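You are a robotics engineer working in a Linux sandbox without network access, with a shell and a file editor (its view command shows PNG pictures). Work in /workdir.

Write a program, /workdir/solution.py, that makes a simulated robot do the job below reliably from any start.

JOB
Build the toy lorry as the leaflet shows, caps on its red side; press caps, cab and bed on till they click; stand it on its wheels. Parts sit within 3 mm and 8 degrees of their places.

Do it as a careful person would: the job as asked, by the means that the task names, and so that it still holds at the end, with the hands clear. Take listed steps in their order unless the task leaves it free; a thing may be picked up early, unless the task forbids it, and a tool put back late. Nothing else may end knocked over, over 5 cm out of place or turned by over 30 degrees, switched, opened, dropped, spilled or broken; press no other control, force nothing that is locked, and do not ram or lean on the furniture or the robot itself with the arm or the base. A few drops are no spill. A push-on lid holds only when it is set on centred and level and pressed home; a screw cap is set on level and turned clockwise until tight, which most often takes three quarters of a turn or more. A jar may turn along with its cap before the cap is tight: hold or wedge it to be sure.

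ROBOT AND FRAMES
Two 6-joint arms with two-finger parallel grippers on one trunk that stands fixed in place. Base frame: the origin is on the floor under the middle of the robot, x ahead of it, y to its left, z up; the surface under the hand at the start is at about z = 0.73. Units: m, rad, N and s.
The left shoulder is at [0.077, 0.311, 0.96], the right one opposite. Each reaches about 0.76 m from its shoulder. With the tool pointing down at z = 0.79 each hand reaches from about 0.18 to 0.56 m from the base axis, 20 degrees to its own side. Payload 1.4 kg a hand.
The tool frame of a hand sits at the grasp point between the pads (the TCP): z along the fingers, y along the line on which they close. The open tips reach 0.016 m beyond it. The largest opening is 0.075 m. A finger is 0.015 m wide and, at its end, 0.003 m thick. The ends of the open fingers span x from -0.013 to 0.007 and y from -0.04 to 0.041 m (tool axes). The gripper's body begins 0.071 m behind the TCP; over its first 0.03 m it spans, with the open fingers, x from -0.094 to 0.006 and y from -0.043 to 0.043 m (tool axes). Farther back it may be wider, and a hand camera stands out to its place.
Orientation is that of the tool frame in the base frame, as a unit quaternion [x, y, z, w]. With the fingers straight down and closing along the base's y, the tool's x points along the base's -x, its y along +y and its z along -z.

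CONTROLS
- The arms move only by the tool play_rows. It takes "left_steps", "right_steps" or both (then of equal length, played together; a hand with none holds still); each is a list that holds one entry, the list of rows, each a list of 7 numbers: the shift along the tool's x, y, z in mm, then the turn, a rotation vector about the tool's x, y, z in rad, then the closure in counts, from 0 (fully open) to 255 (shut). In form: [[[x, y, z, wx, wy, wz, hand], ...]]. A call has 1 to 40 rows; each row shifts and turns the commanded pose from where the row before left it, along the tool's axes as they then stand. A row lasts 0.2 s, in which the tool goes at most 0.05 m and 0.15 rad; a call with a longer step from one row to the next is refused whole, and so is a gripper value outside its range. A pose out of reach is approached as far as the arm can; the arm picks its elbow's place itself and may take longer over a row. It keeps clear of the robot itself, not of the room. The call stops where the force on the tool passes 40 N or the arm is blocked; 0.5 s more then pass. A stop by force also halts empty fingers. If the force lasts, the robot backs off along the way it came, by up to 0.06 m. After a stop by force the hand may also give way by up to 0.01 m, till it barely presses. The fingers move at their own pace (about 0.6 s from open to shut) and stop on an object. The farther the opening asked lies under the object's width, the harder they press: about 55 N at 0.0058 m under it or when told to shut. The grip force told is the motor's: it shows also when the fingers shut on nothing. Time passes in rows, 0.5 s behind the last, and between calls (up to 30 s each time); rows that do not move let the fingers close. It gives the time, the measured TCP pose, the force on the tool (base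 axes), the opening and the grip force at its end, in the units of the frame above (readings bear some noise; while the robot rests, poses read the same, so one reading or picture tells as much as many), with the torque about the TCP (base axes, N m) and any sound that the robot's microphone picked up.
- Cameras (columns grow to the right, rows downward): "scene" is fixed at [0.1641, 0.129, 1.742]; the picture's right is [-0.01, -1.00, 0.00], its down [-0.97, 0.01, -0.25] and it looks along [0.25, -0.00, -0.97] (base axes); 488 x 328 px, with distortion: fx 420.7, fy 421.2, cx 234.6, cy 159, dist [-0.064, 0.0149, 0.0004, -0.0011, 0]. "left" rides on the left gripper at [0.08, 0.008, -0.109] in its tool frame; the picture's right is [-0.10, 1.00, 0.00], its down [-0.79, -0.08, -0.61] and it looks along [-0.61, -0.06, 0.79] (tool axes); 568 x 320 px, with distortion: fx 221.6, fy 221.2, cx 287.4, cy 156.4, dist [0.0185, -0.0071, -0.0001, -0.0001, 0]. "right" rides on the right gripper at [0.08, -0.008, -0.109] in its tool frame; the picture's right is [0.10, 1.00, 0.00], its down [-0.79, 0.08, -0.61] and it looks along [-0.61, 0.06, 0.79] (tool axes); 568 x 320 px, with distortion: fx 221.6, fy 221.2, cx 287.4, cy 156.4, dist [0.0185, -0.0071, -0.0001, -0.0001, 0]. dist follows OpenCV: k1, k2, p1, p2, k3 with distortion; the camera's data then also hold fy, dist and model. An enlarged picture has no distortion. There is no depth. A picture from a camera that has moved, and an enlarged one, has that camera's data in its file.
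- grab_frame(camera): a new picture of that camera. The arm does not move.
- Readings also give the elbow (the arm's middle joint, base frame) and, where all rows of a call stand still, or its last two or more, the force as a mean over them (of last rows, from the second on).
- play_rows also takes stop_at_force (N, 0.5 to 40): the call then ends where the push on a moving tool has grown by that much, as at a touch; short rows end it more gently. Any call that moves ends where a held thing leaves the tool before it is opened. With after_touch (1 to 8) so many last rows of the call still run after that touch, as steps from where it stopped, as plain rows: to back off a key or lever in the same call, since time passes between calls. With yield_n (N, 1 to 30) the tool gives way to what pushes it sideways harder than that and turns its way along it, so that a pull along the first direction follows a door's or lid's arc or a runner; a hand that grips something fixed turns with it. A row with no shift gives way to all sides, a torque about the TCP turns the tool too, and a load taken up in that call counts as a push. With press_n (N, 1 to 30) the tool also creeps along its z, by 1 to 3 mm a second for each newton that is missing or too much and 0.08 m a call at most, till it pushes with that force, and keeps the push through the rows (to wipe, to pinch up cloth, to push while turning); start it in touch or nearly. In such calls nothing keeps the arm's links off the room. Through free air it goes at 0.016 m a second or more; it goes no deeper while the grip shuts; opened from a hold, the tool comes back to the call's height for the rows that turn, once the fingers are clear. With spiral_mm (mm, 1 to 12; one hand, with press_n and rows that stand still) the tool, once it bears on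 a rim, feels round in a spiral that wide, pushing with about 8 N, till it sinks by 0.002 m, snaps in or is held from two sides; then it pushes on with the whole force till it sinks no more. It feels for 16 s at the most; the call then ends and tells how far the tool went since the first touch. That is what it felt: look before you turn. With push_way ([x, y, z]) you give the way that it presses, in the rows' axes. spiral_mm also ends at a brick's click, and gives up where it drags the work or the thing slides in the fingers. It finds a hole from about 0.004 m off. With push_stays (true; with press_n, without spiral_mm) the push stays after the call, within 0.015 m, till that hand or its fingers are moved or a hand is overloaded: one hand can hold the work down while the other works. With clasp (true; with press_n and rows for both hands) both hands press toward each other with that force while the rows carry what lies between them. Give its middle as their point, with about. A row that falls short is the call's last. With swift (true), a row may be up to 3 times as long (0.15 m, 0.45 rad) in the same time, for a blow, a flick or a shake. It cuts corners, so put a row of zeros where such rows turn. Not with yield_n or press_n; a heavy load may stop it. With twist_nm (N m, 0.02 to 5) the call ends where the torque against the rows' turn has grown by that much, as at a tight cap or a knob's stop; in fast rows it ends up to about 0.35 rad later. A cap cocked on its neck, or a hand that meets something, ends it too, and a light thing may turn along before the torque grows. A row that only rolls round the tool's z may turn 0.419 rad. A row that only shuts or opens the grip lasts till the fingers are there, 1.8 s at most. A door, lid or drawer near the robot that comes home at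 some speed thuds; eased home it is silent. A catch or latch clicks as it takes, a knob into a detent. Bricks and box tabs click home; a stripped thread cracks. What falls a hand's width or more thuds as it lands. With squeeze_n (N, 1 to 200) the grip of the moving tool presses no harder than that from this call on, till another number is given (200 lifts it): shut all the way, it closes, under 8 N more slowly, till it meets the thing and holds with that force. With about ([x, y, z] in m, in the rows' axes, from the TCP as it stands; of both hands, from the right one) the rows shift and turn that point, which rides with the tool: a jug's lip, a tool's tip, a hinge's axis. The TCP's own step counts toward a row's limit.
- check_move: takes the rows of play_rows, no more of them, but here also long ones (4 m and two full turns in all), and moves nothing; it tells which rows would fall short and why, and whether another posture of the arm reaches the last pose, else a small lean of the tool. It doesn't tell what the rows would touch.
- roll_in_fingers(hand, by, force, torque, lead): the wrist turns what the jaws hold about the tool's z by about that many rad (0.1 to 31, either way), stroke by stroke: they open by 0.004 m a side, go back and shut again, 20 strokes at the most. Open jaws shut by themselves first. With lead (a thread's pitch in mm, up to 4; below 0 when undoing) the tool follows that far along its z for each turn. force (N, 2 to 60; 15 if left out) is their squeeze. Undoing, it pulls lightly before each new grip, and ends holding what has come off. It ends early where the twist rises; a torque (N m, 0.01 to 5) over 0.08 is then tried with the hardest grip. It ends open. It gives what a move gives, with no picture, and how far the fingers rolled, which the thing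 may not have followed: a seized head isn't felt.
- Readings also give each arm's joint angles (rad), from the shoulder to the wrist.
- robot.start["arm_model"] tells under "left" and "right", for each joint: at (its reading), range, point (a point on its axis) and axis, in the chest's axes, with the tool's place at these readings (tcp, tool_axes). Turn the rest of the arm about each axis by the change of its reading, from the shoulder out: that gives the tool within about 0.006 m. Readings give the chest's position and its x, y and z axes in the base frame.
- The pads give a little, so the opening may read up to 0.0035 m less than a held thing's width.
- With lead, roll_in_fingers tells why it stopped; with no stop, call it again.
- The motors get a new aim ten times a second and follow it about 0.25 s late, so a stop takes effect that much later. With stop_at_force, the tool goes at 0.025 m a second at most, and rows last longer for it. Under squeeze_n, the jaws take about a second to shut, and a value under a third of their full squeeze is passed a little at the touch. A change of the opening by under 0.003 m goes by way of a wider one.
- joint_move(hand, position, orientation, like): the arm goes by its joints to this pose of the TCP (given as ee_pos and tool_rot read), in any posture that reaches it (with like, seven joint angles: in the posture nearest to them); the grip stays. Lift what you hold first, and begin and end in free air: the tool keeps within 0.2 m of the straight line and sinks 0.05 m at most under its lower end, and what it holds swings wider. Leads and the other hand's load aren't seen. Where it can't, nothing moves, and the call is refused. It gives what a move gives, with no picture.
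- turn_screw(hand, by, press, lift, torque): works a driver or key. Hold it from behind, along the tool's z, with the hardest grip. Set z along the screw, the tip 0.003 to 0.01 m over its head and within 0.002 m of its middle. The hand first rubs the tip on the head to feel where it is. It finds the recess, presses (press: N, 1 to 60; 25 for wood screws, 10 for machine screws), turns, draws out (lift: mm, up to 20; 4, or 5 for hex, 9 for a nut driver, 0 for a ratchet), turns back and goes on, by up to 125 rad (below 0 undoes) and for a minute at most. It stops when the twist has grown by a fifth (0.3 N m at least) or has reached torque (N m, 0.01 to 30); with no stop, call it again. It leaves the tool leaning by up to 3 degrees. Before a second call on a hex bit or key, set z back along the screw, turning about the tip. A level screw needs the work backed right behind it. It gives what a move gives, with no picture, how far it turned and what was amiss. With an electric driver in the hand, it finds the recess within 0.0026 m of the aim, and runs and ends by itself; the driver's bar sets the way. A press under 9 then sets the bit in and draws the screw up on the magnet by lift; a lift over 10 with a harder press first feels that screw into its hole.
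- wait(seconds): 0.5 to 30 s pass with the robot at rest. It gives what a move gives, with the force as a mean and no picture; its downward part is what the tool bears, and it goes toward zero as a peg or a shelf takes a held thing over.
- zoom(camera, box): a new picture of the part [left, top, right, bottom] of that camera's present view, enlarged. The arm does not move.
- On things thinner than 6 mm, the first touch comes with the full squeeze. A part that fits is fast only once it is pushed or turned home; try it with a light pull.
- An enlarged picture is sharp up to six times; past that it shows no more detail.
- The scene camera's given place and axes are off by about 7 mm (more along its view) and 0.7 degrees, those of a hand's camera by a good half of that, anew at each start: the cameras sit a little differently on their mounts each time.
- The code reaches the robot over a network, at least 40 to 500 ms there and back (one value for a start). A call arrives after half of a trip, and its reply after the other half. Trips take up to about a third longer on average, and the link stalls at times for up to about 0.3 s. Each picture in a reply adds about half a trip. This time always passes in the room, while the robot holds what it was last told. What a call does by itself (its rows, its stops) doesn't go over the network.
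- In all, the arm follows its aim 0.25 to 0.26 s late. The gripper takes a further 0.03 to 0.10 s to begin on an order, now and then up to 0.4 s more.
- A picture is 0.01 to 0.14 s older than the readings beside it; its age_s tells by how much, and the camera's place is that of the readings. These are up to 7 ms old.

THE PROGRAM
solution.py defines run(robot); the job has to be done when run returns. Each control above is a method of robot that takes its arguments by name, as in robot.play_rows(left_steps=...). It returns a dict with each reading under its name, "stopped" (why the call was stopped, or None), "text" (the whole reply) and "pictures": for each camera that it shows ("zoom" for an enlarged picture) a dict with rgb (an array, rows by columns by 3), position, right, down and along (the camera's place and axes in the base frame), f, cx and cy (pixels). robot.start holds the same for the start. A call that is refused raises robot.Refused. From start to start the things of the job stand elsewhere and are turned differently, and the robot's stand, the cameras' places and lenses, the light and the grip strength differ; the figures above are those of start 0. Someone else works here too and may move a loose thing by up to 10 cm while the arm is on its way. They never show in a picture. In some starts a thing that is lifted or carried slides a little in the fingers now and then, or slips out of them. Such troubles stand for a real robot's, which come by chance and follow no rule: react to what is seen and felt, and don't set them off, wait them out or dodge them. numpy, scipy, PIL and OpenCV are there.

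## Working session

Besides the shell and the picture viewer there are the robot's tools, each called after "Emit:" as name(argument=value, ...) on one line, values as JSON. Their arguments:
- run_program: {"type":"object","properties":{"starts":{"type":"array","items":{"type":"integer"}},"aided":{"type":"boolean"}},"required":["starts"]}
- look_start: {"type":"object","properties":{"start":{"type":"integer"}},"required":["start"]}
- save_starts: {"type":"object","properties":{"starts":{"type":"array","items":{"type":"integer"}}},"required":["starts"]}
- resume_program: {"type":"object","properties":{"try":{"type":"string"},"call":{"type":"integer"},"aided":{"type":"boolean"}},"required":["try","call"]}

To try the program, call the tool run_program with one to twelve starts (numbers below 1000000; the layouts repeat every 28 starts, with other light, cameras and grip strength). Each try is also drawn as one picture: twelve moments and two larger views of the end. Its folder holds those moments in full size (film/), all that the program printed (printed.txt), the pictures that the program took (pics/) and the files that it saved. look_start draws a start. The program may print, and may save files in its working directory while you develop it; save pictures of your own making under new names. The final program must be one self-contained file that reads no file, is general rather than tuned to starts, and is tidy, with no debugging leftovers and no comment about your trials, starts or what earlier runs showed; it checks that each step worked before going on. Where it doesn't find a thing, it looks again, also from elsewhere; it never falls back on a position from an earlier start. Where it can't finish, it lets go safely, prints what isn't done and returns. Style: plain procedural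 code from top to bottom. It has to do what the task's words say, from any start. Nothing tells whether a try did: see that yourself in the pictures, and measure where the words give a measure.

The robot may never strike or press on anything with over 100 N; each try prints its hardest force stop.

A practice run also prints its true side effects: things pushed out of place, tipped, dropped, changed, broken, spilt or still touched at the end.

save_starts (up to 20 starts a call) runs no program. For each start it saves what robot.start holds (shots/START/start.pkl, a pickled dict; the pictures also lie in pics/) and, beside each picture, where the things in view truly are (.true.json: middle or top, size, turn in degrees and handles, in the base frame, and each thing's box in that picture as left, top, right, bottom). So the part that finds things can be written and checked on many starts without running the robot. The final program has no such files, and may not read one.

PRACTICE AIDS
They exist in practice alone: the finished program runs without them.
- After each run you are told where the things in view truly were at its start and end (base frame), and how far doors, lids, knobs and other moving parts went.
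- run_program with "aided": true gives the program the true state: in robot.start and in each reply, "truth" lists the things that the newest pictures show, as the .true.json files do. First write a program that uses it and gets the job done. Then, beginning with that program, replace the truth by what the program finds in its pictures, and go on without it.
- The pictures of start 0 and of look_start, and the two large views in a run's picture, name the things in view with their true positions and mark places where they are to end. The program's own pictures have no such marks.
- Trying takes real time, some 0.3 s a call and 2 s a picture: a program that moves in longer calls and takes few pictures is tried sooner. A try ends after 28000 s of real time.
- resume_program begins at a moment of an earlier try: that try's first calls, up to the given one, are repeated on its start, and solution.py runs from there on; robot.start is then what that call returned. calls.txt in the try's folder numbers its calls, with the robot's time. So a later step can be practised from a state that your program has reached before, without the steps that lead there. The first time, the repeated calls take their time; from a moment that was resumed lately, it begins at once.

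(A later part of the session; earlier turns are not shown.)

```bash
cd /workdir; awk '/STEP 13/,0' runs/020_start9/log.txt | cut -c1-220 | head -120
```

```text
 381   465 STEP 13 stand_lorry cpu 68
 381   465 MOVE cost 19.4 ('chassis', 'table') cpu 2
 381   465 PICK chassis right [515.1  61.1 798.1] up [-0. -1.  0.] dir 150.0 gripcost 0.0 w44
 384   474  at lean 89 q [ 57.  56. 110. -74.  44. -87.] | cha+0.88/2.1 jig+1.00/2.3 whe-0.50/1.1 whe+0.70/1.4 cap+0.95/0.6 whe-0.61/0.5 whe-0.59/0.6 cap+1.00/0.2
 389   479  in h20 miss [-0.2 -0.  -0.8]  | cha+0.94/1.9 jig+1.00/1.4 whe+0.93/1.9 spa+0.85/0.4 spa+1.00/0.2 whe+0.98/1.9 cap+0.94/1.0 whe+1.00/1.3 spa+1.00/0.2 spa+1.00/0.0 whe+0.85/2.8
 391   481  in h5 miss [0.8 0.6 0.6]  | cha+0.97/0.9 jig+0.99/0.6 whe+0.91/0.8 spa+0.92/0.1 spa+0.89/0.1 whe+1.00/1.5 cap+1.00/0.6 whe+0.97/0.6 spa+1.00/0.1 spa+1.00/0.1
 393   483  settled 2 [-0.2  0.  -0.3]
 394   483  settled 0 [-0.7 -0.3 -0. ]
 397   487  held 43.4 [-0.1  0.2 -0.3] [ 0.1 -0.1  0.2] (0.89, 1.84, 0.6)
 397   487 PUT chassis on table
 399   492  at lean 10 q [ 46.  41.  89.  46. -10. -40.] | cha+1.00/1.0 jig+1.00/2.0 whe+0.87/3.5 spa+0.73/0.4 spa+0.93/0.9 whe+0.96/1.6 cap+1.00/2.1
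 402   494  in h32 miss [ 0.3 -0.4  0.2]  | cha+1.00/0.9 jig+1.00/0.9 whe+0.98/2.8 spa-0.48/0.5 spa+0.89/0.7 whe+0.99/1.9 cap+1.00/1.6
 404   496  in h10 miss [ 0.7 -0.5 -1.3]  | cha+0.99/0.9 jig+1.00/0.8 whe+1.00/2.4 spa-0.35/0.6 spa+0.67/0.4 whe+0.99/1.8 cap+1.00/1.4
 406   499  push 0 F [ 0.5  0.7 -0.2] at [349.4  -1.9  15.9]
 409   502  look_for chassis True [348.1   1.9  15.6] cha+1.00/1.1 jig+1.00/0.5 whe+0.91/0.8 spa-0.31/0.5 spa-0.55/0.5 whe+0.91/1.1 whe+0.92/1.0 spa+0.70/0.5 spa+1.00/0.3 whe+0.88/1.1 cap+1.00/0.9
 409   502 STEP 14 fit_on_deck cab cpu 74
 409   502 MOVE cost 1.3 ('cab', 'chassis') cpu 0
 409   502 PICK cab right [ 328.1 -247.5  730. ] up [-0. -0.  1.] dir 367 gripcost 0.0 w46
 412   507  at lean 20 q [  8.  -0. 136.  28. -10. -17.] | cab+0.48/2.3 bed+0.85/1.2 cha+0.87/0.4 whe-0.57/1.7 whe+1.00/1.6 whe+0.85/0.8 whe+0.93/0.1
 415   510  in h48 miss [ 1.   0.2 -1.8]  | cab+0.55/0.9
 417   512  in h5 miss [-0.1  0.5 -0.7]  | cab+0.56/1.6
 418   514  settled 1 [-0.1  1.2  0.5]
 419   514  settled 0 [0.  0.7 0.1]
 422   518  held 45.3 [-0.4  0.  -0.1] [0.  0.3 0. ] (0.98, 1.32, 0.89)
 422   518 PUT cab on chassis
 424   521 SLID cab [-0.6  0.2  2.6 -0.2 -2.4 -0. ] 0.96/3.6 -> 0.97/0.9
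 424   521  at lean 20 q [ 48.  38.  85.  43. -16. -37.] | cab+0.97/0.9 cha+1.00/0.7 jig+1.00/0.9 whe+0.97/1.1 whe+0.90/0.5 cap+1.00/0.3
 427   524  in h29 miss [-1.4  2.3  1.3]  err[ 0.1 -0.3  0.2] tilt0/0 | cab+1.00/0.5 cha+0.94/0.8 whe+0.98/1.2 whe+1.00/0.7 cap+1.00/0.4
 431   527  in h12 miss [0.9 0.7 0.5]  err[-0.3  0.2 -0. ] tilt0/0 | cab+1.00/0.7 whe+1.00/0.7 whe+0.99/1.0 cap+1.00/1.1
 435   531  settled 4 [1.3 2.9 3.8]
 436   532  height 6.2 of 7.0 side [-0.9  5. ] F [-1.7 -0.7  8.1]
 437   534  push 7 F [1.1 1.  8.4] at [53.9  0.9 24.4]
 438   535  push 0 F [-0.1  0.3  2.5] at [54.5  0.5 25.6]
 442   538  in h12 miss [-3.5 -3.6 -7.3]  err[-0.5  1.8 -0.2] tilt2/0 | cab+0.99/0.9 whe+0.95/1.4 whe+0.95/3.0 cap+0.94/1.1
 446   542  settled 4 [4.1 3.2 4.1]
 447   544  height 6.0 of 7.0 side [-0.8  4.4] F [-1.9 -0.2  8.9]
 448   545  push 7 F [0.3 2.7 8.3] at [53.6  1.4 24.2]
 449   547  push 0 F [1.4 1.5 2.7] at [54.3  0.6 26. ]
 453   549  in h12 miss [0.5 0.4 1.2]  err[-0.7 13.6  0.3] tilt1/0 | cab+1.00/0.7 whe-0.71/5.4 whe-0.50/4.9 cap-1.00/5.2
 455   552  settled 2 [-0.6  0.5  1.1]
 456   553  height 6.1 of 7.0 side [ 1.6 10.1] F [-1.7  0.1  5.4]
 457   554  push 7 F [-0.3  0.4  7.5] at [60.1 -2.7 24.2]
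 458   556  push 0 F [ 0.  -0.1  1.8] at [60.9 -3.3 25.6]
 462   559  in h12 miss [ 1.3  0.7 -0.2]  err[ 0.4 27.3  0.7] tilt0/0 | cab+0.99/0.8 whe-0.03/2.4 whe-0.10/1.9 cap-0.00/0.1
 465   562  settled 3 [0.9 0.1 0.8]
 466   564  height 6.5 of 7.0 side [ 1.  -0.2] F [ 0.5  0.8 10.8]
 467   565  push 7 F [0.  0.8 7.8] at [47.5 -0.2 24.7]
 468   566  push 0 F [0.4 0.7 2.8] at [47.2 -0.3 25.6]
 472   569  in h12 miss [-1.5  0.7  0. ]  err[ 0.3 28.3  0.4] tilt1/0 | cab+1.00/0.6 whe-0.07/2.4 whe-0.10/2.1 cap-0.00/0.1
 476   574  settled 4 [1.  3.1 2.8]
 477   575  height 6.4 of 7.0 side [0.2 3.7] F [-0.7 -1.4 11.3]
 478   576  push 7 F [-0.1  0.5  8. ] at [49.2 -0.4 24.1]
 479   578  push 0 F [1.8 0.3 1.8] at [49.1 -0.6 25.5]
 483   581  in h12 miss [-0.3  0.5 -0.3]  err[ 1.1 28.6  0.8] tilt1/0 | cab+1.00/0.6 whe-0.04/2.0 whe-0.07/1.3 cap-0.00/0.0
 486   584  settled 3 [0.2 0.5 0.1]
 487   586  height 6.5 of 7.0 side [1.  1.9] F [ 0.1  0.8 10.2]
 488   587  push 7 F [1.9 1.5 8.8] at [50.9 -1.3 24.8]
 489   588  push 0 F [-0.6  0.8  2.1] at [51.5 -2.1 25.8]
 489   588 SETBACK the cab does not go on
 490   589  push 0 F [0.6 1.6 1.5] at [51.4 -2.4 25.9]
 491   591 PUT cab on table
 493   595  at lean 18 q [ 12.  17. 126.  23.   1.  15.] | cab+1.00/0.6 cha-0.23/0.6 jig+1.00/1.5 whe-0.12/2.2
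 496   597  in h32 miss [1.2 0.7 2.4]  | cab+1.00/0.7
 498   599  in h10 miss [ 0.   0.4 -1.7]  | cab+1.00/0.9
 500   602  push 0 F [0.8 1.2 1. ] at [ 376.4 -226.5   -0.9]
 510   620  look_for cab False [49.  0. 18.] cha+0.69/1.7 whe-0.11/1.2 spa-0.00/0.1 whe-0.15/4.4 spa-0.00/0.1 whe-0.04/0.7 cap-0.00/0.0 cab-0.08/1.0
 517   635  look_for cab False [49.  0. 18.] cha+0.85/1.5 whe-0.12/0.5 spa-0.00/0.0 whe-0.23/4.4 spa-0.00/0.0 whe-0.05/1.7 cab-0.01/0.4
 517   635 MOVE cost 1.4 ('cab', 'chassis') cpu 0
 517   635 PICK cab right [ 375. -225.  730.] up [0. 0. 1.] dir 1165 gripcost 0.0 w46
 520   639  at lean 10 q [ 11.  18. 114.  41.  -2.  15.] | cab+0.46/0.4 bed+1.00/1.0 cha-0.45/0.4 jig+1.00/1.1 whe-0.30/0.7 spa-0.12/0.2 whe-0.10/1.7 whe-0.27/0.8
 523   642  in h48 miss [ 0.2  0.7 -2. ]  | cab+0.53/1.0
 525   644  in h5 miss [ 0.4  1.9 -0.6]  | cab+0.55/1.3
 526   646  settled 1 [-0.   0.1  0.9]
 527   646  settled 0 [ 0.1 -0.3  0.6]
 530   651  held 45.3 [-0.4  0.  -0.9] [0.1 0.1 0.1] (1.0, 0.94, 0.9)
 530   651 PUT cab on chassis
 532   655 NOTICED cap [413.4 104.9   0. ] [ 0. -0.  1.] 1 (0.78, 0.01, 0.75)
 532   655  at lean 10 q [ 51.  45.  72.  56. -10. -36.] | cab+0.97/0.7 cha+0.94/1.2 jig+1.00/1.4 whe-0.04/1.0 whe-0.12/0.7
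 535   658  in h29 miss [2.  2.1 1.1]  err[-0.1 34.8  0.4] tilt1/0 | cab+1.00/0.9 whe-0.02/2.0 spa-0.33/2.0 whe-0.05/1.7 cap-0.00/0.0 cap-0.58/0.7
 539   661  in h12 miss [-0.5  0.3  1.6]  err[ 1.5 34.8  0.9] tilt1/0 | cab+1.00/0.4 whe-0.00/2.5 whe-0.04/3.3 cap-0.00/0.2 cap-0.55/1.3
 539   661  settled 0 [-0.5  0.3  0.6]
 540   663  height 5.8 of 7.0 side [1.4 4.9] F [-0.7  0.8  8.1]
 541   664  push 7 F [1.  1.4 8. ] at [54.7 -1.8 23.8]
 542   666  push 0 F [-0.5 -0.2  1.7] at [54.8 -2.3 25.4]
 546   669  in h12 miss [1.1 1.6 1.2]  err[ 1.8 38.4  0.3] tilt1/0 | cab+0.99/0.3 whe-0.02/2.8 whe-0.06/1.0 cap-0.00/0.1 cap-0.59/2.3
 548   671  settled 2 [-0.5 -0.7 -0.8]
 549   672  height 6.5 of 7.0 side [0.3 1.7] F [ 0.2  1.  10.9]
 550   674  push 7 F [-0.4  2.2  7.8] at [49.3 -0.6 25. ]
 551   675  push 0 F [1.  2.9 1.5] at [49.  -0.9 26.1]
 555   678  in h12 miss [-3.  -5.3 -4.6]  err[ 1.  41.5  0.1] tilt1/0 | cab+1.00/0.4 whe-0.00/0.7 whe-0.08/2.3 cap-0.00/0.1 cap-0.50/2.6
 558   681  settled 3 [0.1 0.6 1.7]
 559   682  height 6.8 of 7.0 side [0.  4.9] F [ 0.2  2.  10.8]
 560   684  push 7 F [1.3 0.  6.1] at [54.   0.2 25.2]
 561   685  push 0 F [0.2 1.4 1. ] at [54.  -0.7 26. ]
 565   688  in h12 miss [-1.6 -2.5 -4.4]  err[ 1.6 46.6  0.9] tilt1/0 | cab+1.00/0.3 whe-0.00/0.2 whe-0.03/3.3 cap-0.00/0.1 cap-0.11/0.8
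 569   693  settled 4 [1.  1.8 2.2]
 570   694  height 6.3 of 7.0 side [-1.8 -2.5] F [ 0.3  0.9 10.3]
 571   695  push 7 F [0.2 1.6 8.1] at [45.1  1.9 24.7]
 572   697  push 0 F [0.9 0.5 1. ] at [45.5  1.2 25.9]
 576   699  in h12 miss [-0.9 -1.1 -0.6]  err[ 0.8 48.1  0.1] tilt1/0 | cab+1.00/0.2 whe-0.00/0.1 whe-0.06/3.1 cap-0.00/0.0 cap-0.19/1.3
 578   702  settled 2 [-0.6 -0.6 -0.1]
 579   703  height 5.9 of 7.0 side [1.  4.9] F [ 0.6 -0.5 21.2]
 580   705  push 7 F [0.4 0.1 1.7] at [51.9 -0.8 24.2]
 581   706  push 0 F [-0.5  0.6  2.6] at [51.6 -1.5 25.7]
 585   709  in h12 miss [-4.1 -5.6 -8. ]  err[ 1.1 47.8  0.6] tilt1/0 | cab+1.00/0.3 whe-0.00/0.7 whe-0.18/5.7 cap-0.00/0.0 cap-0.48/4.6
 588   713  settled 3 [-0.6 -0.4 -1.1]
 589   714  height 6.1 of 7.0 side [ 1.2 -3.1] F [ 1.3 -0.2 11. ]
 590   715  push 7 F [-0.3 -0.2  8.1] at [43.9 -0.1 24.4]
 591   717  push 0 F [0.3 0.4 1.9] at [44.3 -0.1 25.7]
 591   717 SETBACK the cab does not go on
 592   718  push 0 F [ 0.3  2.5 -0.4] at [43.6 -0.4 26. ]
 593   719 PUT cab on table
 595   723  at lean 10 q [ 11.  23. 118.  32.  -2.  14.] | cab+1.00/0.7 cha-0.16/0.7 jig+1.00/1.4 whe-0.00/0.2 spa-0.12/0.5 whe-0.12/1.9
 598   726  in h32 miss [ 0.5  1.  -1.1]  | cab+1.00/1.0
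 600   728  in h10 miss [-0.5  1.  -0.3]  | cab+1.00/0.9
 602   730  push 0 F [1.4 0.7 0.4] at [ 374.3 -228.3   -0.3]
 612   748  look_for cab False [49.  0. 18.] cha+0.66/1.1 whe-0.05/0.7 spa-0.00/0.1 whe-0.00/1.1 spa-0.00/0.1 whe-0.04/1.4 cap-0.00/0.0 cap-0.25/2.2 cab-0.10/3.9
 619   763  look_for cab False [49.  0. 18.] cha+0.65/0.8 whe-0.05/0.9 spa-0.00/0.1 whe-0.18/4.2 spa-0.00/0.0 whe-0.02/1.1 cap-0.00/0.0 cap-0.25/2.3 cab-0.11/2.1
 619   763 MOVE cost 2.4 ('cab', 'chassis') cpu 0
 619   763 PICK cab right [ 375. -225.  730.] up [0. 0. 1.] dir 1977 gripcost 0.0 w46
```

View /workdir/runs/020_start9/film.png

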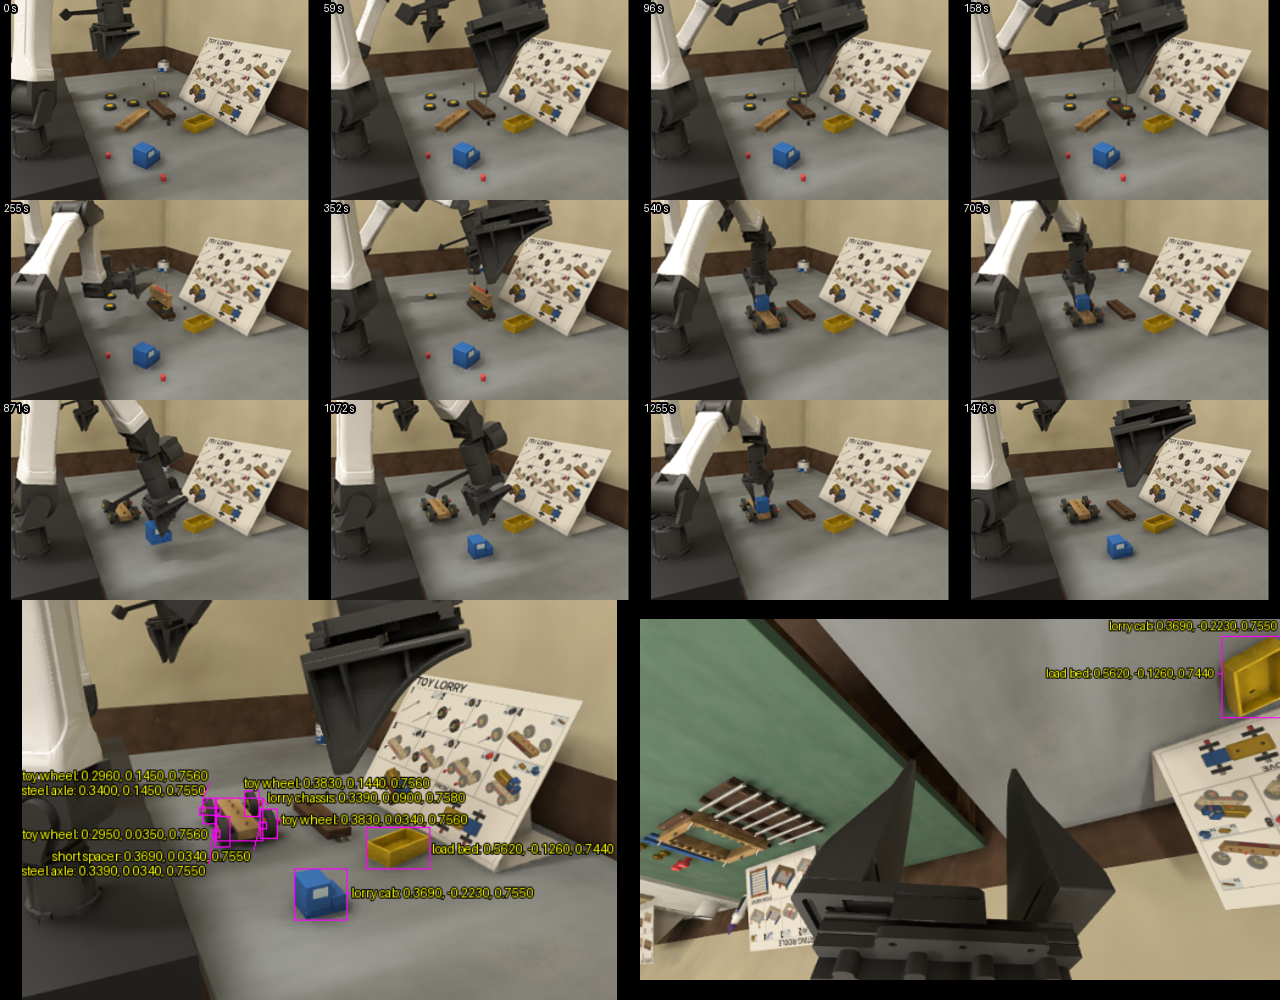

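```bash
cd /workdir && grep -A12 -E '^43[1-6] ' runs/020_start9/texts.txt | grep -E '^4|right_(joint|ee_pos|contact)' | cut -c1-160; grep -c . runs/020_start9/calls.txt; sed -n 431,437p runs/020_start9/calls.txt | cut -c1-600
```

```text
432 play_rows {} t: 528.5
right_ee_pos: [0.3397, 0.0409, 0.8103]
right_contact_force: [1.8, 1.8, -0.5]
433 play_rows {} t: 529.4
right_ee_pos: [0.3372, 0.0405, 0.8096]
right_contact_force: [-1.0, -2.2, -1.3]
434 play_rows {} t: 530.3
right_ee_pos: [0.3399, 0.0439, 0.8137]
right_contact_force: [-1.7, -1.3, -0.8]
435 play_rows {} t: 531.2
right_ee_pos: [0.3384, 0.04, 0.8086]
right_contact_force: [-0.4, 0.5, 2.6]
436 play_rows {} t: 532.5
right_ee_pos: [0.3392, 0.0476, 0.8075]
right_contact_force: [-1.7, -0.7, 8.1]
1181
431 527.1 s zoom
432 528.5 s play_rows
433 529.4 s play_rows
434 530.3 s play_rows
435 531.2 s play_rows
436 532.5 s play_rows
437 533.9 s play_rows
```

```bash
cd /workdir && for s in 0 4 9; do echo == $s; grep -E 'settled' runs/020_start$s/log.txt | head -60 | awk '{print $4}' | sort | uniq -c; done; grep -E 'STEP|SETBACK|SLID|NOTICED|SEARCHED|SURVEY|MOVE' runs/020_start4/log.txt | cut -c1-200; awk '/STEP 14/,0' runs/020_start0/log.txt | cut -c1-200 | head -100
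```

```text
== 0
     27 0
     19 1
      6 2
      4 3
      2 4
== 4
     20 0
      6 1
     10 2
      9 3
      9 4
== 9
     21 0
     12 1
      7 2
      8 3
     12 4
   3     3 STEP 0 g cpu 0
  38    38 SURVEY whe16(493,73) whe14(331,126) cab16(401,-210) cha20(315,-46) jig18(542,-63) whe10(439,326) bed12(542,-307) whe14(565,254) lea0(672,-7 up[-0.  1.  0.]) cap5(323,-210) spa8(603,151) spa
  38    38 STEP 1 bring_near cpu 11
  38    38 STEP 2 fit_on_axle wheel 0 0.0 cpu 15
  38    38 MOVE cost 3.7 ('wheel', 'axle') cpu 2
  71    90 STEP 3 fit_on_axle wheel 1 0.0 cpu 21
  71    90 MOVE cost 3.8 ('wheel', 'axle') cpu 2
 103   132 STEP 4 fit_on_axle spacer 0 0.014 cpu 26
 103   132 MOVE cost 2.4 ('spacer', 'axle') cpu 1
 117   146 SLID spacer [ 0.8 -0.1 -4.2 -0.4  1.5  0.1] 0.51/3.0 -> 0.88/1.2
 140   173 STEP 5 fit_on_axle spacer 1 0.014 cpu 32
 140   173 MOVE cost 2.2 ('spacer', 'axle') cpu 1
 171   207 STEP 6 fit_chassis 0.028 cpu 37
 171   207 MOVE cost 19.8 ('chassis', 'jig') cpu 0
 202   249 STEP 7 fit_on_axle spacer 0 0.07200000000000001 cpu 42
 202   249 MOVE cost 2.7 ('spacer', 'axle') cpu 1
 236   286 STEP 8 fit_on_axle spacer 1 0.07200000000000001 cpu 47
 236   286 MOVE cost 3.4 ('spacer', 'axle') cpu 0
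 241   298 SETBACK the spacer is not where it was
 248   314 NOTICED spacer [426.9 185.1  -0. ] [-0. -0.  1.] 1 (0.92, 0.05, 1.0)
 249   314 SEARCHED spacer 1 calls 5 cab18(401,-210) jig45(543,-64) whe16(441,326) bed19(542,-309) whe26(567,254) lea0(672,-7 up[-0.  1.  0.]) cap5(323,-210) cap7(437,-286) spa2(427,185)
 249   314 MOVE cost 4.2 ('spacer', 'axle') cpu 0
 265   336 SLID spacer [-0.1  0.  -2.7 -0.9  1.   0. ] 1.00/3.2 -> 0.92/1.1
 290   361 STEP 9 fit_on_axle wheel 0 0.08600000000000001 cpu 53
 290   361 MOVE cost 3.3 ('wheel', 'axle') cpu 1
 324   398 STEP 10 fit_on_axle wheel 1 0.08600000000000001 cpu 58
 324   398 MOVE cost 5.7 ('wheel', 'axle') cpu 0
 353   429 STEP 11 fit_on_axle cap 0 0.1015 cpu 61
 353   429 MOVE cost 2.8 ('cap', 'axle') cpu 1
 382   458 STEP 12 fit_on_axle cap 1 0.1015 cpu 66
 382   458 MOVE cost 2.1 ('cap', 'axle') cpu 0
 417   495 STEP 13 stand_lorry cpu 70
 417   495 MOVE cost 19.4 ('chassis', 'table') cpu 2
 445   536 STEP 14 fit_on_deck cab cpu 77
 445   536 MOVE cost 2.0 ('cab', 'chassis') cpu 0
 521   618 SETBACK the cab does not go on
 549   659 MOVE cost 1.5 ('cab', 'chassis') cpu 0
 619   729 STEP 15 fit_on_deck bed cpu 96
 619   729 MOVE cost 1.4 ('bed', 'chassis') cpu 0
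 652   762 STEP 16 clear_hands cpu 99
 427   529 STEP 14 fit_on_deck cab cpu 91
 427   529 MOVE cost 2.3 ('cab', 'chassis') cpu 0
 427   529 PICK cab left [374.2 226.7 730. ] up [ 0. -0.  1.] dir 1296 gripcost 0.0 w46
 431   539  at lean 10 q [ -11.   18.  113.   49.   -9. -101.] | cab+0.53/1.7 cap+1.00/0.7
 434   542  in h48 miss [ 0.5  0.1 -0.4]  | cab+0.48/1.9
 436   544  in h5 miss [ 1.4 -0.5  1.9]  | cab+0.46/1.7
 437   546  settled 1 [ 0.8 -0.5 -0.2]
 438   546  settled 0 [ 1.2 -0.5 -0.1]
 441   550  held 45.199999999999996 [ 0.1 -0.   0.7] [ 0.1 -0.5  0. ] (1.0, 0.65, 0.71)
 441   550 PUT cab on chassis
 443   555  at lean 9 q [-39.  12. 123.  33.  -1. -10.] | bed+1.00/1.8 cha+1.00/1.5 jig+1.00/1.4 cab+0.97/0.7 whe+0.76/1.0 whe+1.00/1.4 cap+1.00/1.3
 446   557  in h29 miss [ 1.8  1.6 -0.3]  err[ 0.9 -0.1  1.2] tilt1/0 | bed+0.98/0.9 cha+1.00/0.7 cab+1.00/0.4 whe+0.89/0.8 whe+0.97/0.4 cap+1.00/0.3
 450   560  in h12 miss [-0.5  0.1  0.8]  err[ 0.2 -0.6  1. ] tilt1/0 | bed+0.95/0.5 cha+1.00/0.8 cab+0.99/0.6 whe+0.96/0.9 whe+0.94/0.6 cap+1.00/0.3
 450   560  settled 0 [-0.5  0.1 -0.2]
 451   562  height 4.6 of 7.0 side [ 5.6 -8. ] F [-1.1  0.4 13. ]
 452   563  push 7 F [-0.2 -0.1 10.2] at [40.2  5.1 22.8]
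 453   564  push 0 F [0.1 0.8 3.4] at [39.4  5.2 24.8]
 457   567  in h12 miss [-1.8  1.1 -0.4]  err[ 6.6 -5.7 -0.8] tilt0/0 | bed+0.89/1.7 cab+0.98/0.6 whe-0.52/8.1 whe-0.53/7.0 cap-0.06/0.6
 459   569  settled 2 [ 0.1 -0.   0.6]
 460   570  height 4.6 of 7.0 side [10.2 -8. ] F [ 0.6  1.4 13.5]
 461   572  push 7 F [-0.2  0.9 10.8] at [34.7  2.1 23.4]
 462   573  push 0 F [-0.6  0.3  4.8] at [34.8  2.1 24.6]
 466   576  in h12 miss [-0.3  0.7  0.4]  err[ 22.1 -12.3  -0.6] tilt0/0 | bed+0.93/1.2 cab+1.00/0.3 whe-0.07/1.8 whe-0.09/3.0 cap-0.00/0.0
 466   576  settled 0 [ 0.9 -0.2 -0.6]
 467   577  height 3.1 of 7.0 side [12.5 -9.2] F [ 0.8  0.6 14.9]
 468   578  push 7 F [ 0.1 -0.1  6.1] at [25.7  2.3 22.8]
 469   580  push 11 F [-1.   1.3 10.4] at [25.5  2.4 22.3]
 470   581  push 16 F [-0.1  0.7 16.1] at [31.4  2.5 14.4]
 471   582  push 22 F [-1.6  1.4 20.4] at [31.3  3.2 13.1]
 472   584  push 0 F [-1.8  2.   3.3] at [29.1  3.3 16.1]
 476   587  in h12 miss [0.3 1.4 1.6]  err[ 26.5 -15.   -0.8] tilt0/0 | bed+0.97/1.0 cab+0.98/0.6 whe-0.03/1.2 whe-0.14/2.9 cap-0.00/0.0
 477   589  settled 1 [-0.6  0.3  0.2]
 478   590  height 2.3 of 7.0 side [12.2 -9.8] F [-2.1  0.8 13.3]
 479   591  push 7 F [-1.5  0.4  9. ] at [29.6  3.  21.2]
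 480   592  push 11 F [ 0.  -0.8 11.1] at [29.7  3.3 21. ]
 481   594  push 16 F [-0.4  0.5 12.9] at [29.   3.2 18.6]
 482   595  push 22 F [-2.4  1.  21.3] at [37.4  3.5 11.8]
 483   597  push 0 F [ 0.  -0.9  2.3] at [25.1  3.7 18.4]
 485   598 SLID cab [-2.8 -0.   0.3  0.  -5.4 -0.1] 0.93/4.9 -> 1.00/0.9
 487   600  in h12 miss [-1.9  0.3  0.2]  err[15.7 -8.9 -0.4] tilt1/0 | bed+0.95/0.7 cab+1.00/0.4 whe-0.13/2.9 whe-0.15/3.3 cap-0.00/0.0
 488   601  settled 1 [0.1 0.1 0.2]
 489   602  height 4.6 of 7.0 side [ 8.3 -6. ] F [-0.5  0.8 13.3]
 490   604  push 7 F [0.9 0.9 8.3] at [37.6  1.3 23.4]
 491   605  push 0 F [-1.5  1.  -0.8] at [37.7  1.8 24.1]
 495   608  in h12 miss [ 0.4  0.3 -0.2]  err[ 21.3 -13.9  -1. ] tilt1/0 | bed+0.98/1.6 cab+0.99/0.3 whe-0.04/0.6 whe-0.03/2.7 cap-0.00/0.0
 497   610  settled 2 [0.5 0.2 0.2]
 498   611  height 4.3 of 7.0 side [-1.8  0.9] F [-1.9  0.9 16. ]
 499   612  push 7 F [-0.5  0.3  4.3] at [49.9  0.6 22.8]
 500   613  push 0 F [-0.4  0.7  1.5] at [49.   1.9 23.9]
 500   613 SETBACK the cab does not go on
 501   614  push 0 F [0.7 1.1 1. ] at [48.9  1.8 24.2]
 502   616 PUT cab on table
 504   618  at lean 5 q [-15.  31. 104.  37.   1.  15.] | bed+0.74/1.0 cha-0.37/2.0 cab+0.99/0.5 whe-0.19/3.1 whe-0.37/2.1 cap-0.00/0.1 whe-0.20/1.8 cap-0.00/0.0
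 507   621  in h32 miss [4.7 1.  2.5]  | cab+0.98/0.4 whe-0.13/3.0 cap-0.00/0.1
 509   623  in h10 miss [-0.6 -0.4 -1.1]  | cab+0.99/0.4 whe-0.15/3.8 cap-0.00/0.3
 511   626  push 0 F [ 1.2 -0.2  1.8] at [400.  223.1  -0.3]
 521   641  look_for cab False [49.  0. 18.] cha-0.30/2.9 whe-0.04/0.8 whe-0.03/0.8 spa-0.25/3.1 whe-0.06/0.5 cab-0.07/2.7
 528   653  look_for cab False [49.  0. 18.] cha-0.27/3.0 whe-0.07/0.8 whe-0.04/2.5 spa-0.27/3.4 whe-0.08/2.4 cab-0.06/1.0
 528   653 MOVE cost 2.3 ('cab', 'chassis') cpu 0
 528   653 PICK cab left [400. 225. 730.] up [0. 0. 1.] dir 2159 gripcost 0.0 w46
 531   659 NOTICED cap [324.7 154.   -0. ] [ 0. -0.  1.] 1 (0.88, 0.01, 0.62)
 531   659  at lean 0 q [-15.  32.  94.  51.  -0.  15.] | bed+0.95/0.9 cha-0.34/1.9 jig+1.00/0.5 cab+0.49/0.3 whe-0.20/0.9 whe-0.26/0.5 cap-0.00/0.0 whe-0.07/0.5 spa-0.12/0.0 whe-0.21/3.4 cap-0.00/0.0
 534   662  in h48 miss [2.  0.3 0.6]  | cab+0.45/0.9 cap-0.00/0.0
 536   664  in h5 miss [-0.2  0.6  0.7]  | cab+0.46/0.8
 537   666  settled 1 [-0.7  0.6 -0.7]
 538   666  settled 0 [-0.3  0.6 -0.7]
 541   670  held 45.199999999999996 [0.2 0.  0.5] [-0.  -0.3  0.2] (1.0, 1.18, 0.76)
 541   670 PUT cab on chassis
 543   672  at lean 1 q [-38.  21. 112.  45.   0.  -8.] | bed+1.00/0.8 jig-0.56/0.6 cab+0.96/0.5 whe-0.03/0.7 whe-0.00/0.4 cap-0.00/0.0
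 546   675  in h29 miss [-0.6 -0.4  1. ]  err[ 21.4 -13.1  -0.2] tilt1/0 | bed+1.00/1.5 cab+1.00/0.4 whe-0.03/1.3 whe-0.06/1.4 cap-0.00/0.0
 546   675 SETBACK the chassis is not where it stood
 547   676  push 0 F [ 0.3  1.  -0.5] at [48.6 -0.8 45.9]
 548   677 PUT cab on table
 550   679 NOTICED cap [320.9 148.2  -0. ] [ 0. -0.  1.] 2 (0.56, 0.01, 1.0)
 550   679  at lean 0 q [-15.  36.  97.  45.  -0.  14.] | bed+0.69/1.0 cab+0.97/0.5 cap-0.47/1.6
 553   681  in h32 miss [1.9 1.6 1.2]  | cab+1.00/0.4 cap-0.60/4.2
 555   683  in h10 miss [-0.  -1.   1.1]  | cab+0.99/0.5
 557   685  push 0 F [-1.4  1.   0.3] at [400.6 224.   -0.3]
 563   697 NOTICED chassis [347.1  85.7  15.5] [-0.  0.  1.] 1 (0.8, 0.35, 0.92)
 564   697 SEARCHED chassis 1 calls 5 bed50(312,-40) jig55(490,64) cab67(400,225) lea0(615,76 up[0. 1. 0.]) cap2(321,148) cha2(347,85)
 564   697 MOVE cost 3.4 ('cab', 'chassis') cpu 0
 564   697 PICK cab left [400. 225. 730.] up [0. 0. 1.] dir 3039 gripcost 0.0 w46
 568   706  at lean 10 q [-14.  23. 106.  38.   3.  15.] | bed+0.98/1.5 jig+1.00/0.5 cab+0.50/0.6 cha+0.83/1.8 whe+0.84/0.7 whe+0.76/0.6 whe+0.80/0.5 whe-0.58/1.3 cap+1.00/0.6
 571   708  in h48 miss [ 2.7  2.4 -0.4]  | cab+0.48/0.8
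 573   711  in h5 miss [-0.9  0.2  0.3]  | cab+0.48/0.4
 574   712  settled 1 [-0.2  0.5  0.2]
 575   712  settled 0 [-0.2  0.7  0.7]
 578   716  held 45.199999999999996 [-0.4  0.1 -1.2] [-0.3  0.   0.3] (0.99, 1.88, 0.69)
 578   716 PUT cab on chassis
 580   719  at lean 10 q [-39.  17. 117.  34.  -2. -12.] | bed+0.91/0.8 jig+1.00/0.4 cab+0.94/0.2 cha+1.00/0.9 whe+0.87/0.6 whe+0.97/1.2 cap+1.00/0.3
 583   721  in h29 miss [ 1.5 -1.3  2.7]  err[-0.3 -0.7 -0.2] tilt0/0 | bed+0.95/0.5 cab+0.98/0.6 cha+1.00/0.5 whe+0.97/0.7 whe+1.00/0.8 cap+1.00/0.3
 587   724  in h12 miss [ 0.4  0.1 -0.7]  err[-0.2 -0.1  0.2] tilt0/0 | bed+0.99/0.3 cab+0.98/0.3 cha+1.00/0.5 whe+0.98/0.7 spa+0.88/0.4 whe+0.99/0.7 cap+1.00/0.3
 587   724  settled 0 [ 0.4  0.1 -1.7]
 588   726  height 5.4 of 7.0 side [-0.  -0.5] F [ 0.   3.3 12.4]
 589   727  push 7 F [0.3 0.9 5.1] at [48.9  2.  23.7]
 590   728  push 0 F [-0.4 -0.1  3.4] at [48.4  4.  24.8]
 594   730  in h12 miss [-0.9  1.5  2. ]  err[ 0.1 -0.6 -0.4] tilt1/0 | bed+0.99/0.1 cab+0.99/0.2 cha+1.00/0.1 whe+0.96/1.0 spa+0.93/0.6 whe+1.00/0.6 cap+1.00/0.4
 595   732  settled 1 [-0.6 -0.1 -0.6]
 596   733  height 5.3 of 7.0 side [ 1.4 -3.4] F [-1.5  1.1 17.3]
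 597   734  push 7 F [ 0.2 -0.3 19.3] at [46.3  3.9 23.6]
```

```bash
cd /workdir && awk '/STEP 14/,0' runs/020_start4/log.txt | cut -c1-150 | grep -vE 'push 0'; echo; awk '$1>=594' runs/020_start0/log.txt | cut -c1-150 | grep -vE 'push 0'
```

```text
 445   536 STEP 14 fit_on_deck cab cpu 77
 445   536 MOVE cost 2.0 ('cab', 'chassis') cpu 0
 445   536 PICK cab right [ 401.4 -210.   730. ] up [ 0. -0.  1.] dir 572 gripcost 0.0 w46
 449   545  at lean 20 q [ 20.  16. 117.  25.  12.  34.] | cab+0.48/1.9 cha+1.00/0.9 jig+1.00/1.0 bed+0.79/0.6 whe+1.00/1.1
 452   548  in h48 miss [ 0.1  0.8 -0.1]  | cab+0.56/1.2
 454   550  in h5 miss [2.3 0.8 1.4]  | cab+0.57/0.9
 455   551  settled 1 [ 0.7  0.2 -0.9]
 456   551  settled 0 [ 0.5  0.1 -0.6]
 459   556  held 45.4 [-0.2  0.   0.5] [ 0.1  0.1 -0. ] (1.0, 0.86, 0.9)
 459   556 PUT cab on chassis
 461   560  at lean 20 q [ 50.  41.  79.  40. -12. -39.] | cab+0.99/0.4 cha+1.00/0.2 whe+0.95/2.5 whe+0.81/0.5 cap+1.00/1.3
 464   562  in h29 miss [0.1 1.  0.3]  err[2.7 0.1 0. ] tilt1/0 | cab+1.00/0.5 cha+1.00/0.0 whe+0.99/1.5 whe+0.96/0.8 cap+1.00/0.6
 468   565  in h12 miss [-0.1 -0.5 -0.6]  err[ 3.   0.7 -0.1] tilt1/0 | cab+1.00/0.4 whe+0.99/1.0 whe+1.00/0.3 cap+1.00/0.4
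 468   565  settled 0 [-0.1 -0.5 -1.6]
 469   567  height 5.7 of 7.0 side [-2.6  6.6] F [-1.1 -1.4  9.8]
 470   568  push 7 F [0.2 0.7 4.7] at [55.   3.4 23.5]
 475   572  in h12 miss [-2.1  2.7 -3. ]  err[ 3.2  1.3 -0.7] tilt1/0 | cab+0.99/0.4 whe+0.99/3.5 whe+0.97/3.6 cap+1.00/1.5
 478   575  settled 3 [-0.3 -1.1 -0.2]
 479   577  height 4.7 of 7.0 side [0.5 3.5] F [-0.4  0.3  8.7]
 480   578  push 7 F [0.2 0.6 3.7] at [51.9  2.3 22.2]
 485   582  in h12 miss [-2.4  1.5 -0.4]  err[ 3.5  1.6 -1.3] tilt1/0 | cab+0.99/1.2 whe+0.98/2.2 whe+1.00/2.7 cap+1.00/1.0
 487   584  settled 2 [0.4 0.2 1.3]
 488   586  height 5.2 of 7.0 side [4.  6.2] F [0.8 0.4 4.7]
 489   587  push 7 F [1.2 0.9 5. ] at [55.8 -1.8 22.6]
 494   591  in h12 miss [-3.2 -0.8 -2.8]  err[ 3.3  1.  -0.8] tilt2/0 | cab+0.95/1.7 whe+0.98/1.7 whe+0.99/1.9 cap+1.00/0.8
 497   594  settled 3 [0.6 0.2 0.6]
 498   595  height 5.1 of 7.0 side [5.  5.6] F [-0.9  0.7  4. ]
 499   596  push 7 F [1.1 0.5 4.1] at [56.1 -2.5 23.1]
 504   600  in h12 miss [-3.9  1.4 -0.9]  err[ 3.1  1.7 -0.7] tilt2/0 | cab+0.96/1.9 whe+0.99/2.3 whe+1.00/1.8 cap+1.00/0.8
 507   604  settled 3 [-0.1  0.1  0.4]
 508   605  height 5.1 of 7.0 side [5.1 9.9] F [-0.4  0.6  5.4]
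 509   606  push 7 F [ 1.5 -0.3  8.4] at [59.5 -2.8 23.4]
 514   610  in h12 miss [-1.9  0.8 -2.3]  err[ 3.1  1.3 -1.4] tilt3/0 | cab+0.96/1.7 whe+0.99/1.4 whe+1.00/2.1 cap+1.00/0.9
 518   614  settled 4 [ 1.  -0.7 -0.8]
 519   615  height 5.0 of 7.0 side [3.2 4.8] F [-0.4 -1.6  3.9]
 520   616  push 7 F [0.2 0.2 3.7] at [55.2 -1.5 23.8]
 521   618 SETBACK the cab does not go on
 523   621 PUT cab on table
 525   624  at lean 21 q [ 14.  16. 126.  19. -14. -45.] | cab+0.99/1.3 jig+1.00/2.5 bed+0.99/1.6 whe-0.64/1.4 whe+1.00/1.1
 528   626  in h32 miss [-1.2 -1.2 -2. ]  | cab+0.96/1.9 whe+0.68/1.4
 530   627  in h10 miss [0.2 1.5 0. ]  | cab+0.94/2.0
 542   645  look_for cab False [49.  0. 18.] cha+1.00/2.3 whe-0.44/4.6 spa+0.94/0.8 whe+0.80/2.6 whe-0.48/0.9 spa+1.00/0.3 whe+0.98/0.7 cab-0.24/1.2
 549   659  look_for cab False [49.  0. 18.] cha+1.00/1.4 whe-0.50/3.6 spa+0.94/0.6 whe-0.47/1.9 spa+1.00/0.3 whe+1.00/1.8 cab-0.27/0.5
 549   659 MOVE cost 1.5 ('cab', 'chassis') cpu 0
 549   659 PICK cab right [ 375. -225.  730.] up [0. 0. 1.] dir 1393 gripcost 0.0 w46
 552   665  at lean 10 q [ 19.  17. 114.  37.  -6. -42.] | cab+0.43/0.6 jig+0.96/2.3 bed+1.00/2.5 whe+0.91/0.8 whe+0.90/0.5
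 555   667  in h48 miss [-0.9  0.4 -2.2]  | cab+0.52/1.6
 557   669  in h5 miss [1.6 0.8 0.1]  | cab+0.57/0.9
 559   672  settled 2 [-0.5  0.3  1. ]
 560   672  settled 0 [-1.7  0.5  1.2]
 563   676  held 45.4 [ 0.1  0.1 -1.1] [-0.1  0.2 -0.1] (1.0, 0.86, 0.89)
 563   676 PUT cab on chassis
 565   678  at lean 10 q [ 53.  49.  64.  54.  -5. -38.] | cab+1.00/0.4 cha+1.00/0.8 whe+1.00/2.5 whe+0.80/0.2 cap+1.00/0.3
 568   680  in h29 miss [-0.3  3.1 -0.8]  err[ 2.3  0.8 -0.8] tilt1/0 | cab+1.00/0.7 cha+1.00/0.7 whe+1.00/1.6 whe+0.96/0.5 cap+1.00/0.4
 572   684  in h12 miss [ 1.3  0.2 -0.2]  err[ 2.8  0.8 -0.4] tilt1/0 | cab+0.99/0.2 whe+1.00/1.1 whe+0.96/0.5 cap+1.00/0.5
 574   686  settled 2 [ 0.3 -0.8 -0.1]
 575   687  height 5.2 of 7.0 side [2.5 2.9] F [0.6 1.2 6.9]
 576   688  push 7 F [-0.4  0.   1.5] at [53.  -0.8 23.2]
 581   692  in h12 miss [-0.6  0.5 -1.3]  err[ 3.8  0.6 -0.3] tilt2/0 | cab+0.99/2.0 whe+1.00/1.1 whe+0.97/1.7 cap+0.89/0.5
 585   696  settled 4 [ 0.3  0.5 -1. ]
 586   697  height 4.9 of 7.0 side [3.8 6.2] F [-0.8  0.4  7.8]
 587   698  push 7 F [-0.8 -0.9  2.8] at [56.6 -2.4 23.4]
 592   702  in h12 miss [-1.1  0.7 -0.1]  err[ 3.2  0.3 -0.5] tilt2/0 | cab+0.99/2.8 whe+1.00/1.7 whe+0.96/1.6 cap+0.95/0.5
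 595   705  settled 3 [0.3 0.4 0.8]
 596   706  height 5.6 of 7.0 side [4.2 8. ] F [1.6 0.8 4.4]
 597   707  push 7 F [-1.3 -1.1  2.3] at [58.1 -3.7 23.9]
 602   711  in h12 miss [-0.1  0.6 -3.4]  err[ 2.2  0.5 -0.2] tilt2/0 | cab+0.99/2.3 whe+1.00/1.0 whe+0.97/0.4 cap+1.00/0.4
 603   712  settled 1 [ 1.2 -0.2  0.2]
 604   714  height 4.0 of 7.0 side [2.7 5. ] F [0.4 1.9 3.1]
 605   715  push 7 F [ 0.3 -0.2  0.5] at [55.2  0.  22.3]
 610   719  in h12 miss [-3.7 -0.4 -1.4]  err[ 3.8  0.4 -0.2] tilt2/0 | cab+0.99/2.3 whe+0.98/2.1 whe+1.00/0.9 cap+0.95/0.6
 613   722  settled 3 [0.7 0.4 0.7]
 614   723 HEARD heard: snap
 614   723  height -0.4 of 7.0 side [-1.2  5.2] F [0.1 1.9 4.9]
 619   729 STEP 15 fit_on_deck bed cpu 96
 619   729 MOVE cost 1.4 ('bed', 'chassis') cpu 0
 619   729 PICK bed right [ 540.9 -308.9  729.9] up [-0.  0.  1.] dir 0 gripcost 0.0 w54
 622   734  at lean 20 q [  1.  48.  71.  46. -16. -58.] | cab+0.86/1.4 cha+0.83/0.8 bed+1.00/3.9 whe+0.97/1.6 whe-0.56/0.8 cap+0.90/0.8 whe+0.94/0.7 
 625   736  in h28 miss [-1.8 -0.5 -4.6]  | bed+1.00/2.8
 627   738  in h5 miss [-0.6 -1.4 -0.8]  | bed+1.00/1.7
 631   742  settled 4 [-1.2 -0.4 -2.6]
 634   744  settled 2 [0.8 0.5 0.6]
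 637   746  held 52.9 [0.6 0.1 1. ] [-0.3 -0.   0.1] (0.99, 2.37, 0.88)
 637   746 PUT bed on chassis
 639   750  at lean 20 q [ 43.  30.  98.  33. -14. -47.] | cha+1.00/0.2 bed+1.00/0.9 whe+0.94/2.3 whe+0.97/0.4 cap+1.00/0.4
 642   752  in h29 miss [-0.4  2.8  1.5]  err[-1.6  0.1  0.1] tilt1/0 | cha+1.00/0.8 bed+1.00/0.6 whe+0.89/1.8 whe+1.00/1.7 cap+1.00/0.4
 646   755  in h12 miss [-0.  -0.3  0.4]  err[-1.9  0.4  0.1] tilt0/0 | cha+0.97/0.5 bed+0.99/0.4 whe+0.97/1.1 whe+1.00/0.9 cap+0.94/0.3
 646   755  settled 0 [-0.  -0.3 -0.6]
 647   756 HEARD heard: snap
 647   756  height -0.7 of 7.0 side [-1.3  0.7] F [-1.6 -1.4  5.3]
 652   762 STEP 16 clear_hands cpu 99

 594   730  in h12 miss [-0.9  1.5  2. ]  err[ 0.1 -0.6 -0.4] tilt1/0 | bed+0.99/0.1 cab+0.99/0.2 cha+1.00/0.1 whe+0.96/1.0 spa+0.93/0.6 whe+1.00/0.6 
 595   732  settled 1 [-0.6 -0.1 -0.6]
 596   733  height 5.3 of 7.0 side [ 1.4 -3.4] F [-1.5  1.1 17.3]
 597   734  push 7 F [ 0.2 -0.3 19.3] at [46.3  3.9 23.6]
 602   738  in h12 miss [0.6 0.6 0.6]  err[-0.3 -0.7 -0.1] tilt0/0 | bed+1.00/0.4 cab+1.00/0.4 cha+1.00/0.5 whe+0.98/0.9 spa+0.92/0.5 whe+1.00/0.5 cap
 604   740  settled 2 [-0.8 -0.1 -0. ]
 605   741  height 5.4 of 7.0 side [ 1.7 -2.3] F [-1.4  1.8 12.8]
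 606   743  push 7 F [-0.2  0.5  7.3] at [47.5  2.8 23.7]
 611   746  in h12 miss [-0.2  1.   0.1]  err[-0.6 -0.  -0.6] tilt0/0 | bed+0.98/0.7 cab+0.95/0.5 cha+1.00/0.2 whe+0.93/1.3 spa+0.82/0.4 whe+1.00/0.7 
 612   748  settled 1 [-0.2 -0.1  1. ]
 613   749 HEARD heard: snap
 613   749  height -0.8 of 7.0 side [ 1.6 -2.5] F [0.1 1.2 6.2]
 618   755 STEP 15 fit_on_deck bed cpu 118
 618   755 MOVE cost 1.2 ('bed', 'chassis') cpu 0
 618   755 PICK bed left [312.3 -39.7 729.9] up [0. 0. 1.] dir 0 gripcost 0.0 w54
 621   759  at lean 20 q [-55.  34.  96.  29. -10. -29.] | bed+1.00/0.7 jig+0.98/0.3 cha+0.76/0.5 whe-0.60/2.1 whe-0.59/3.1
 624   761  in h28 miss [-1.5  4.  -5.3]  | bed+1.00/0.9 whe-0.46/2.3
 626   763  in h5 miss [ 1.4 -0.5  1.8]  | bed+1.00/1.0 whe-0.48/1.4
 627   764  settled 1 [0.5 0.1 0.2]
 628   764  settled 0 [1.3 0.3 0.9]
 631   768  held 53.0 [-1.7 -0.  -0.9] [ 0.2 -0.3  0.1] (1.0, 1.22, 0.88)
 631   768 PUT bed on chassis
 633   770 SLID bed [ 0.3  0.1  1.1 -0.3  1.2  0.2] 0.85/0.8 -> 0.96/0.5
 633   770  at lean 20 q [-37.  25. 108.  25.  -4. -10.] | bed+0.96/0.5 jig-0.78/5.2 whe+0.68/2.5 cap+1.00/1.9
 634   770 SLID bed [-0.   0.  -1.8  0.  -1.1 -0.1] 0.99/4.5 -> 0.98/0.5
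 636   773  in h29 miss [1.9 1.  0.7]  err[ 4.5 -0.7 -2.3] tilt0/0 | bed+0.96/1.0 jig-1.00/5.5 cab+1.00/2.8 whe-0.55/0.8 cap+1.00/3.1
 640   776  in h12 miss [ 0.7 -1.5  1. ]  err[ 3.7 -1.2 -2.6] tilt0/0 | bed+0.99/0.6 jig-0.98/8.8 cab+1.00/2.1 whe+0.76/2.1 cap+0.93/1.2
 642   778  settled 2 [-0.8  0.1 -0.1]
 643   780  height 4.9 of 7.0 side [ 9.3 -8. ] F [-0.5  1.3  9.2]
 644   781  push 7 F [-0.1  0.6  6.9] at [-45.3   3.4  23.4]
 649   785  in h12 miss [ 0.6  1.3 -0.3]  err[ 2.8 -0.1 -2.3] tilt1/0 | bed+1.00/1.1 jig-0.35/4.2 cab+1.00/2.6 whe+0.73/0.9 cap+0.93/0.6
 650   786  settled 1 [ 0.6 -0.4  0.9]
 651   788  height 5.3 of 7.0 side [ 8.8 -7.5] F [-0.2  0.6  6.9]
 652   788  push 7 F [0.8 0.  4.9] at [-44.3   3.   23.5]
 657   793  in h12 miss [-0.5  1.6 -1.2]  err[ 3.1 -0.5 -2.3] tilt1/0 | bed+1.00/0.9 jig-0.39/4.2 cab+1.00/2.1 whe+0.70/1.3 cap+0.86/0.8
 661   797  settled 4 [1.1 0.7 0.9]
 662   798 HEARD heard: snap
 662   798  height -2.0 of 7.0 side [ 3.  -2.2] F [0.1 0.  5.6]
 667   804 STEP 16 clear_hands cpu 123
```

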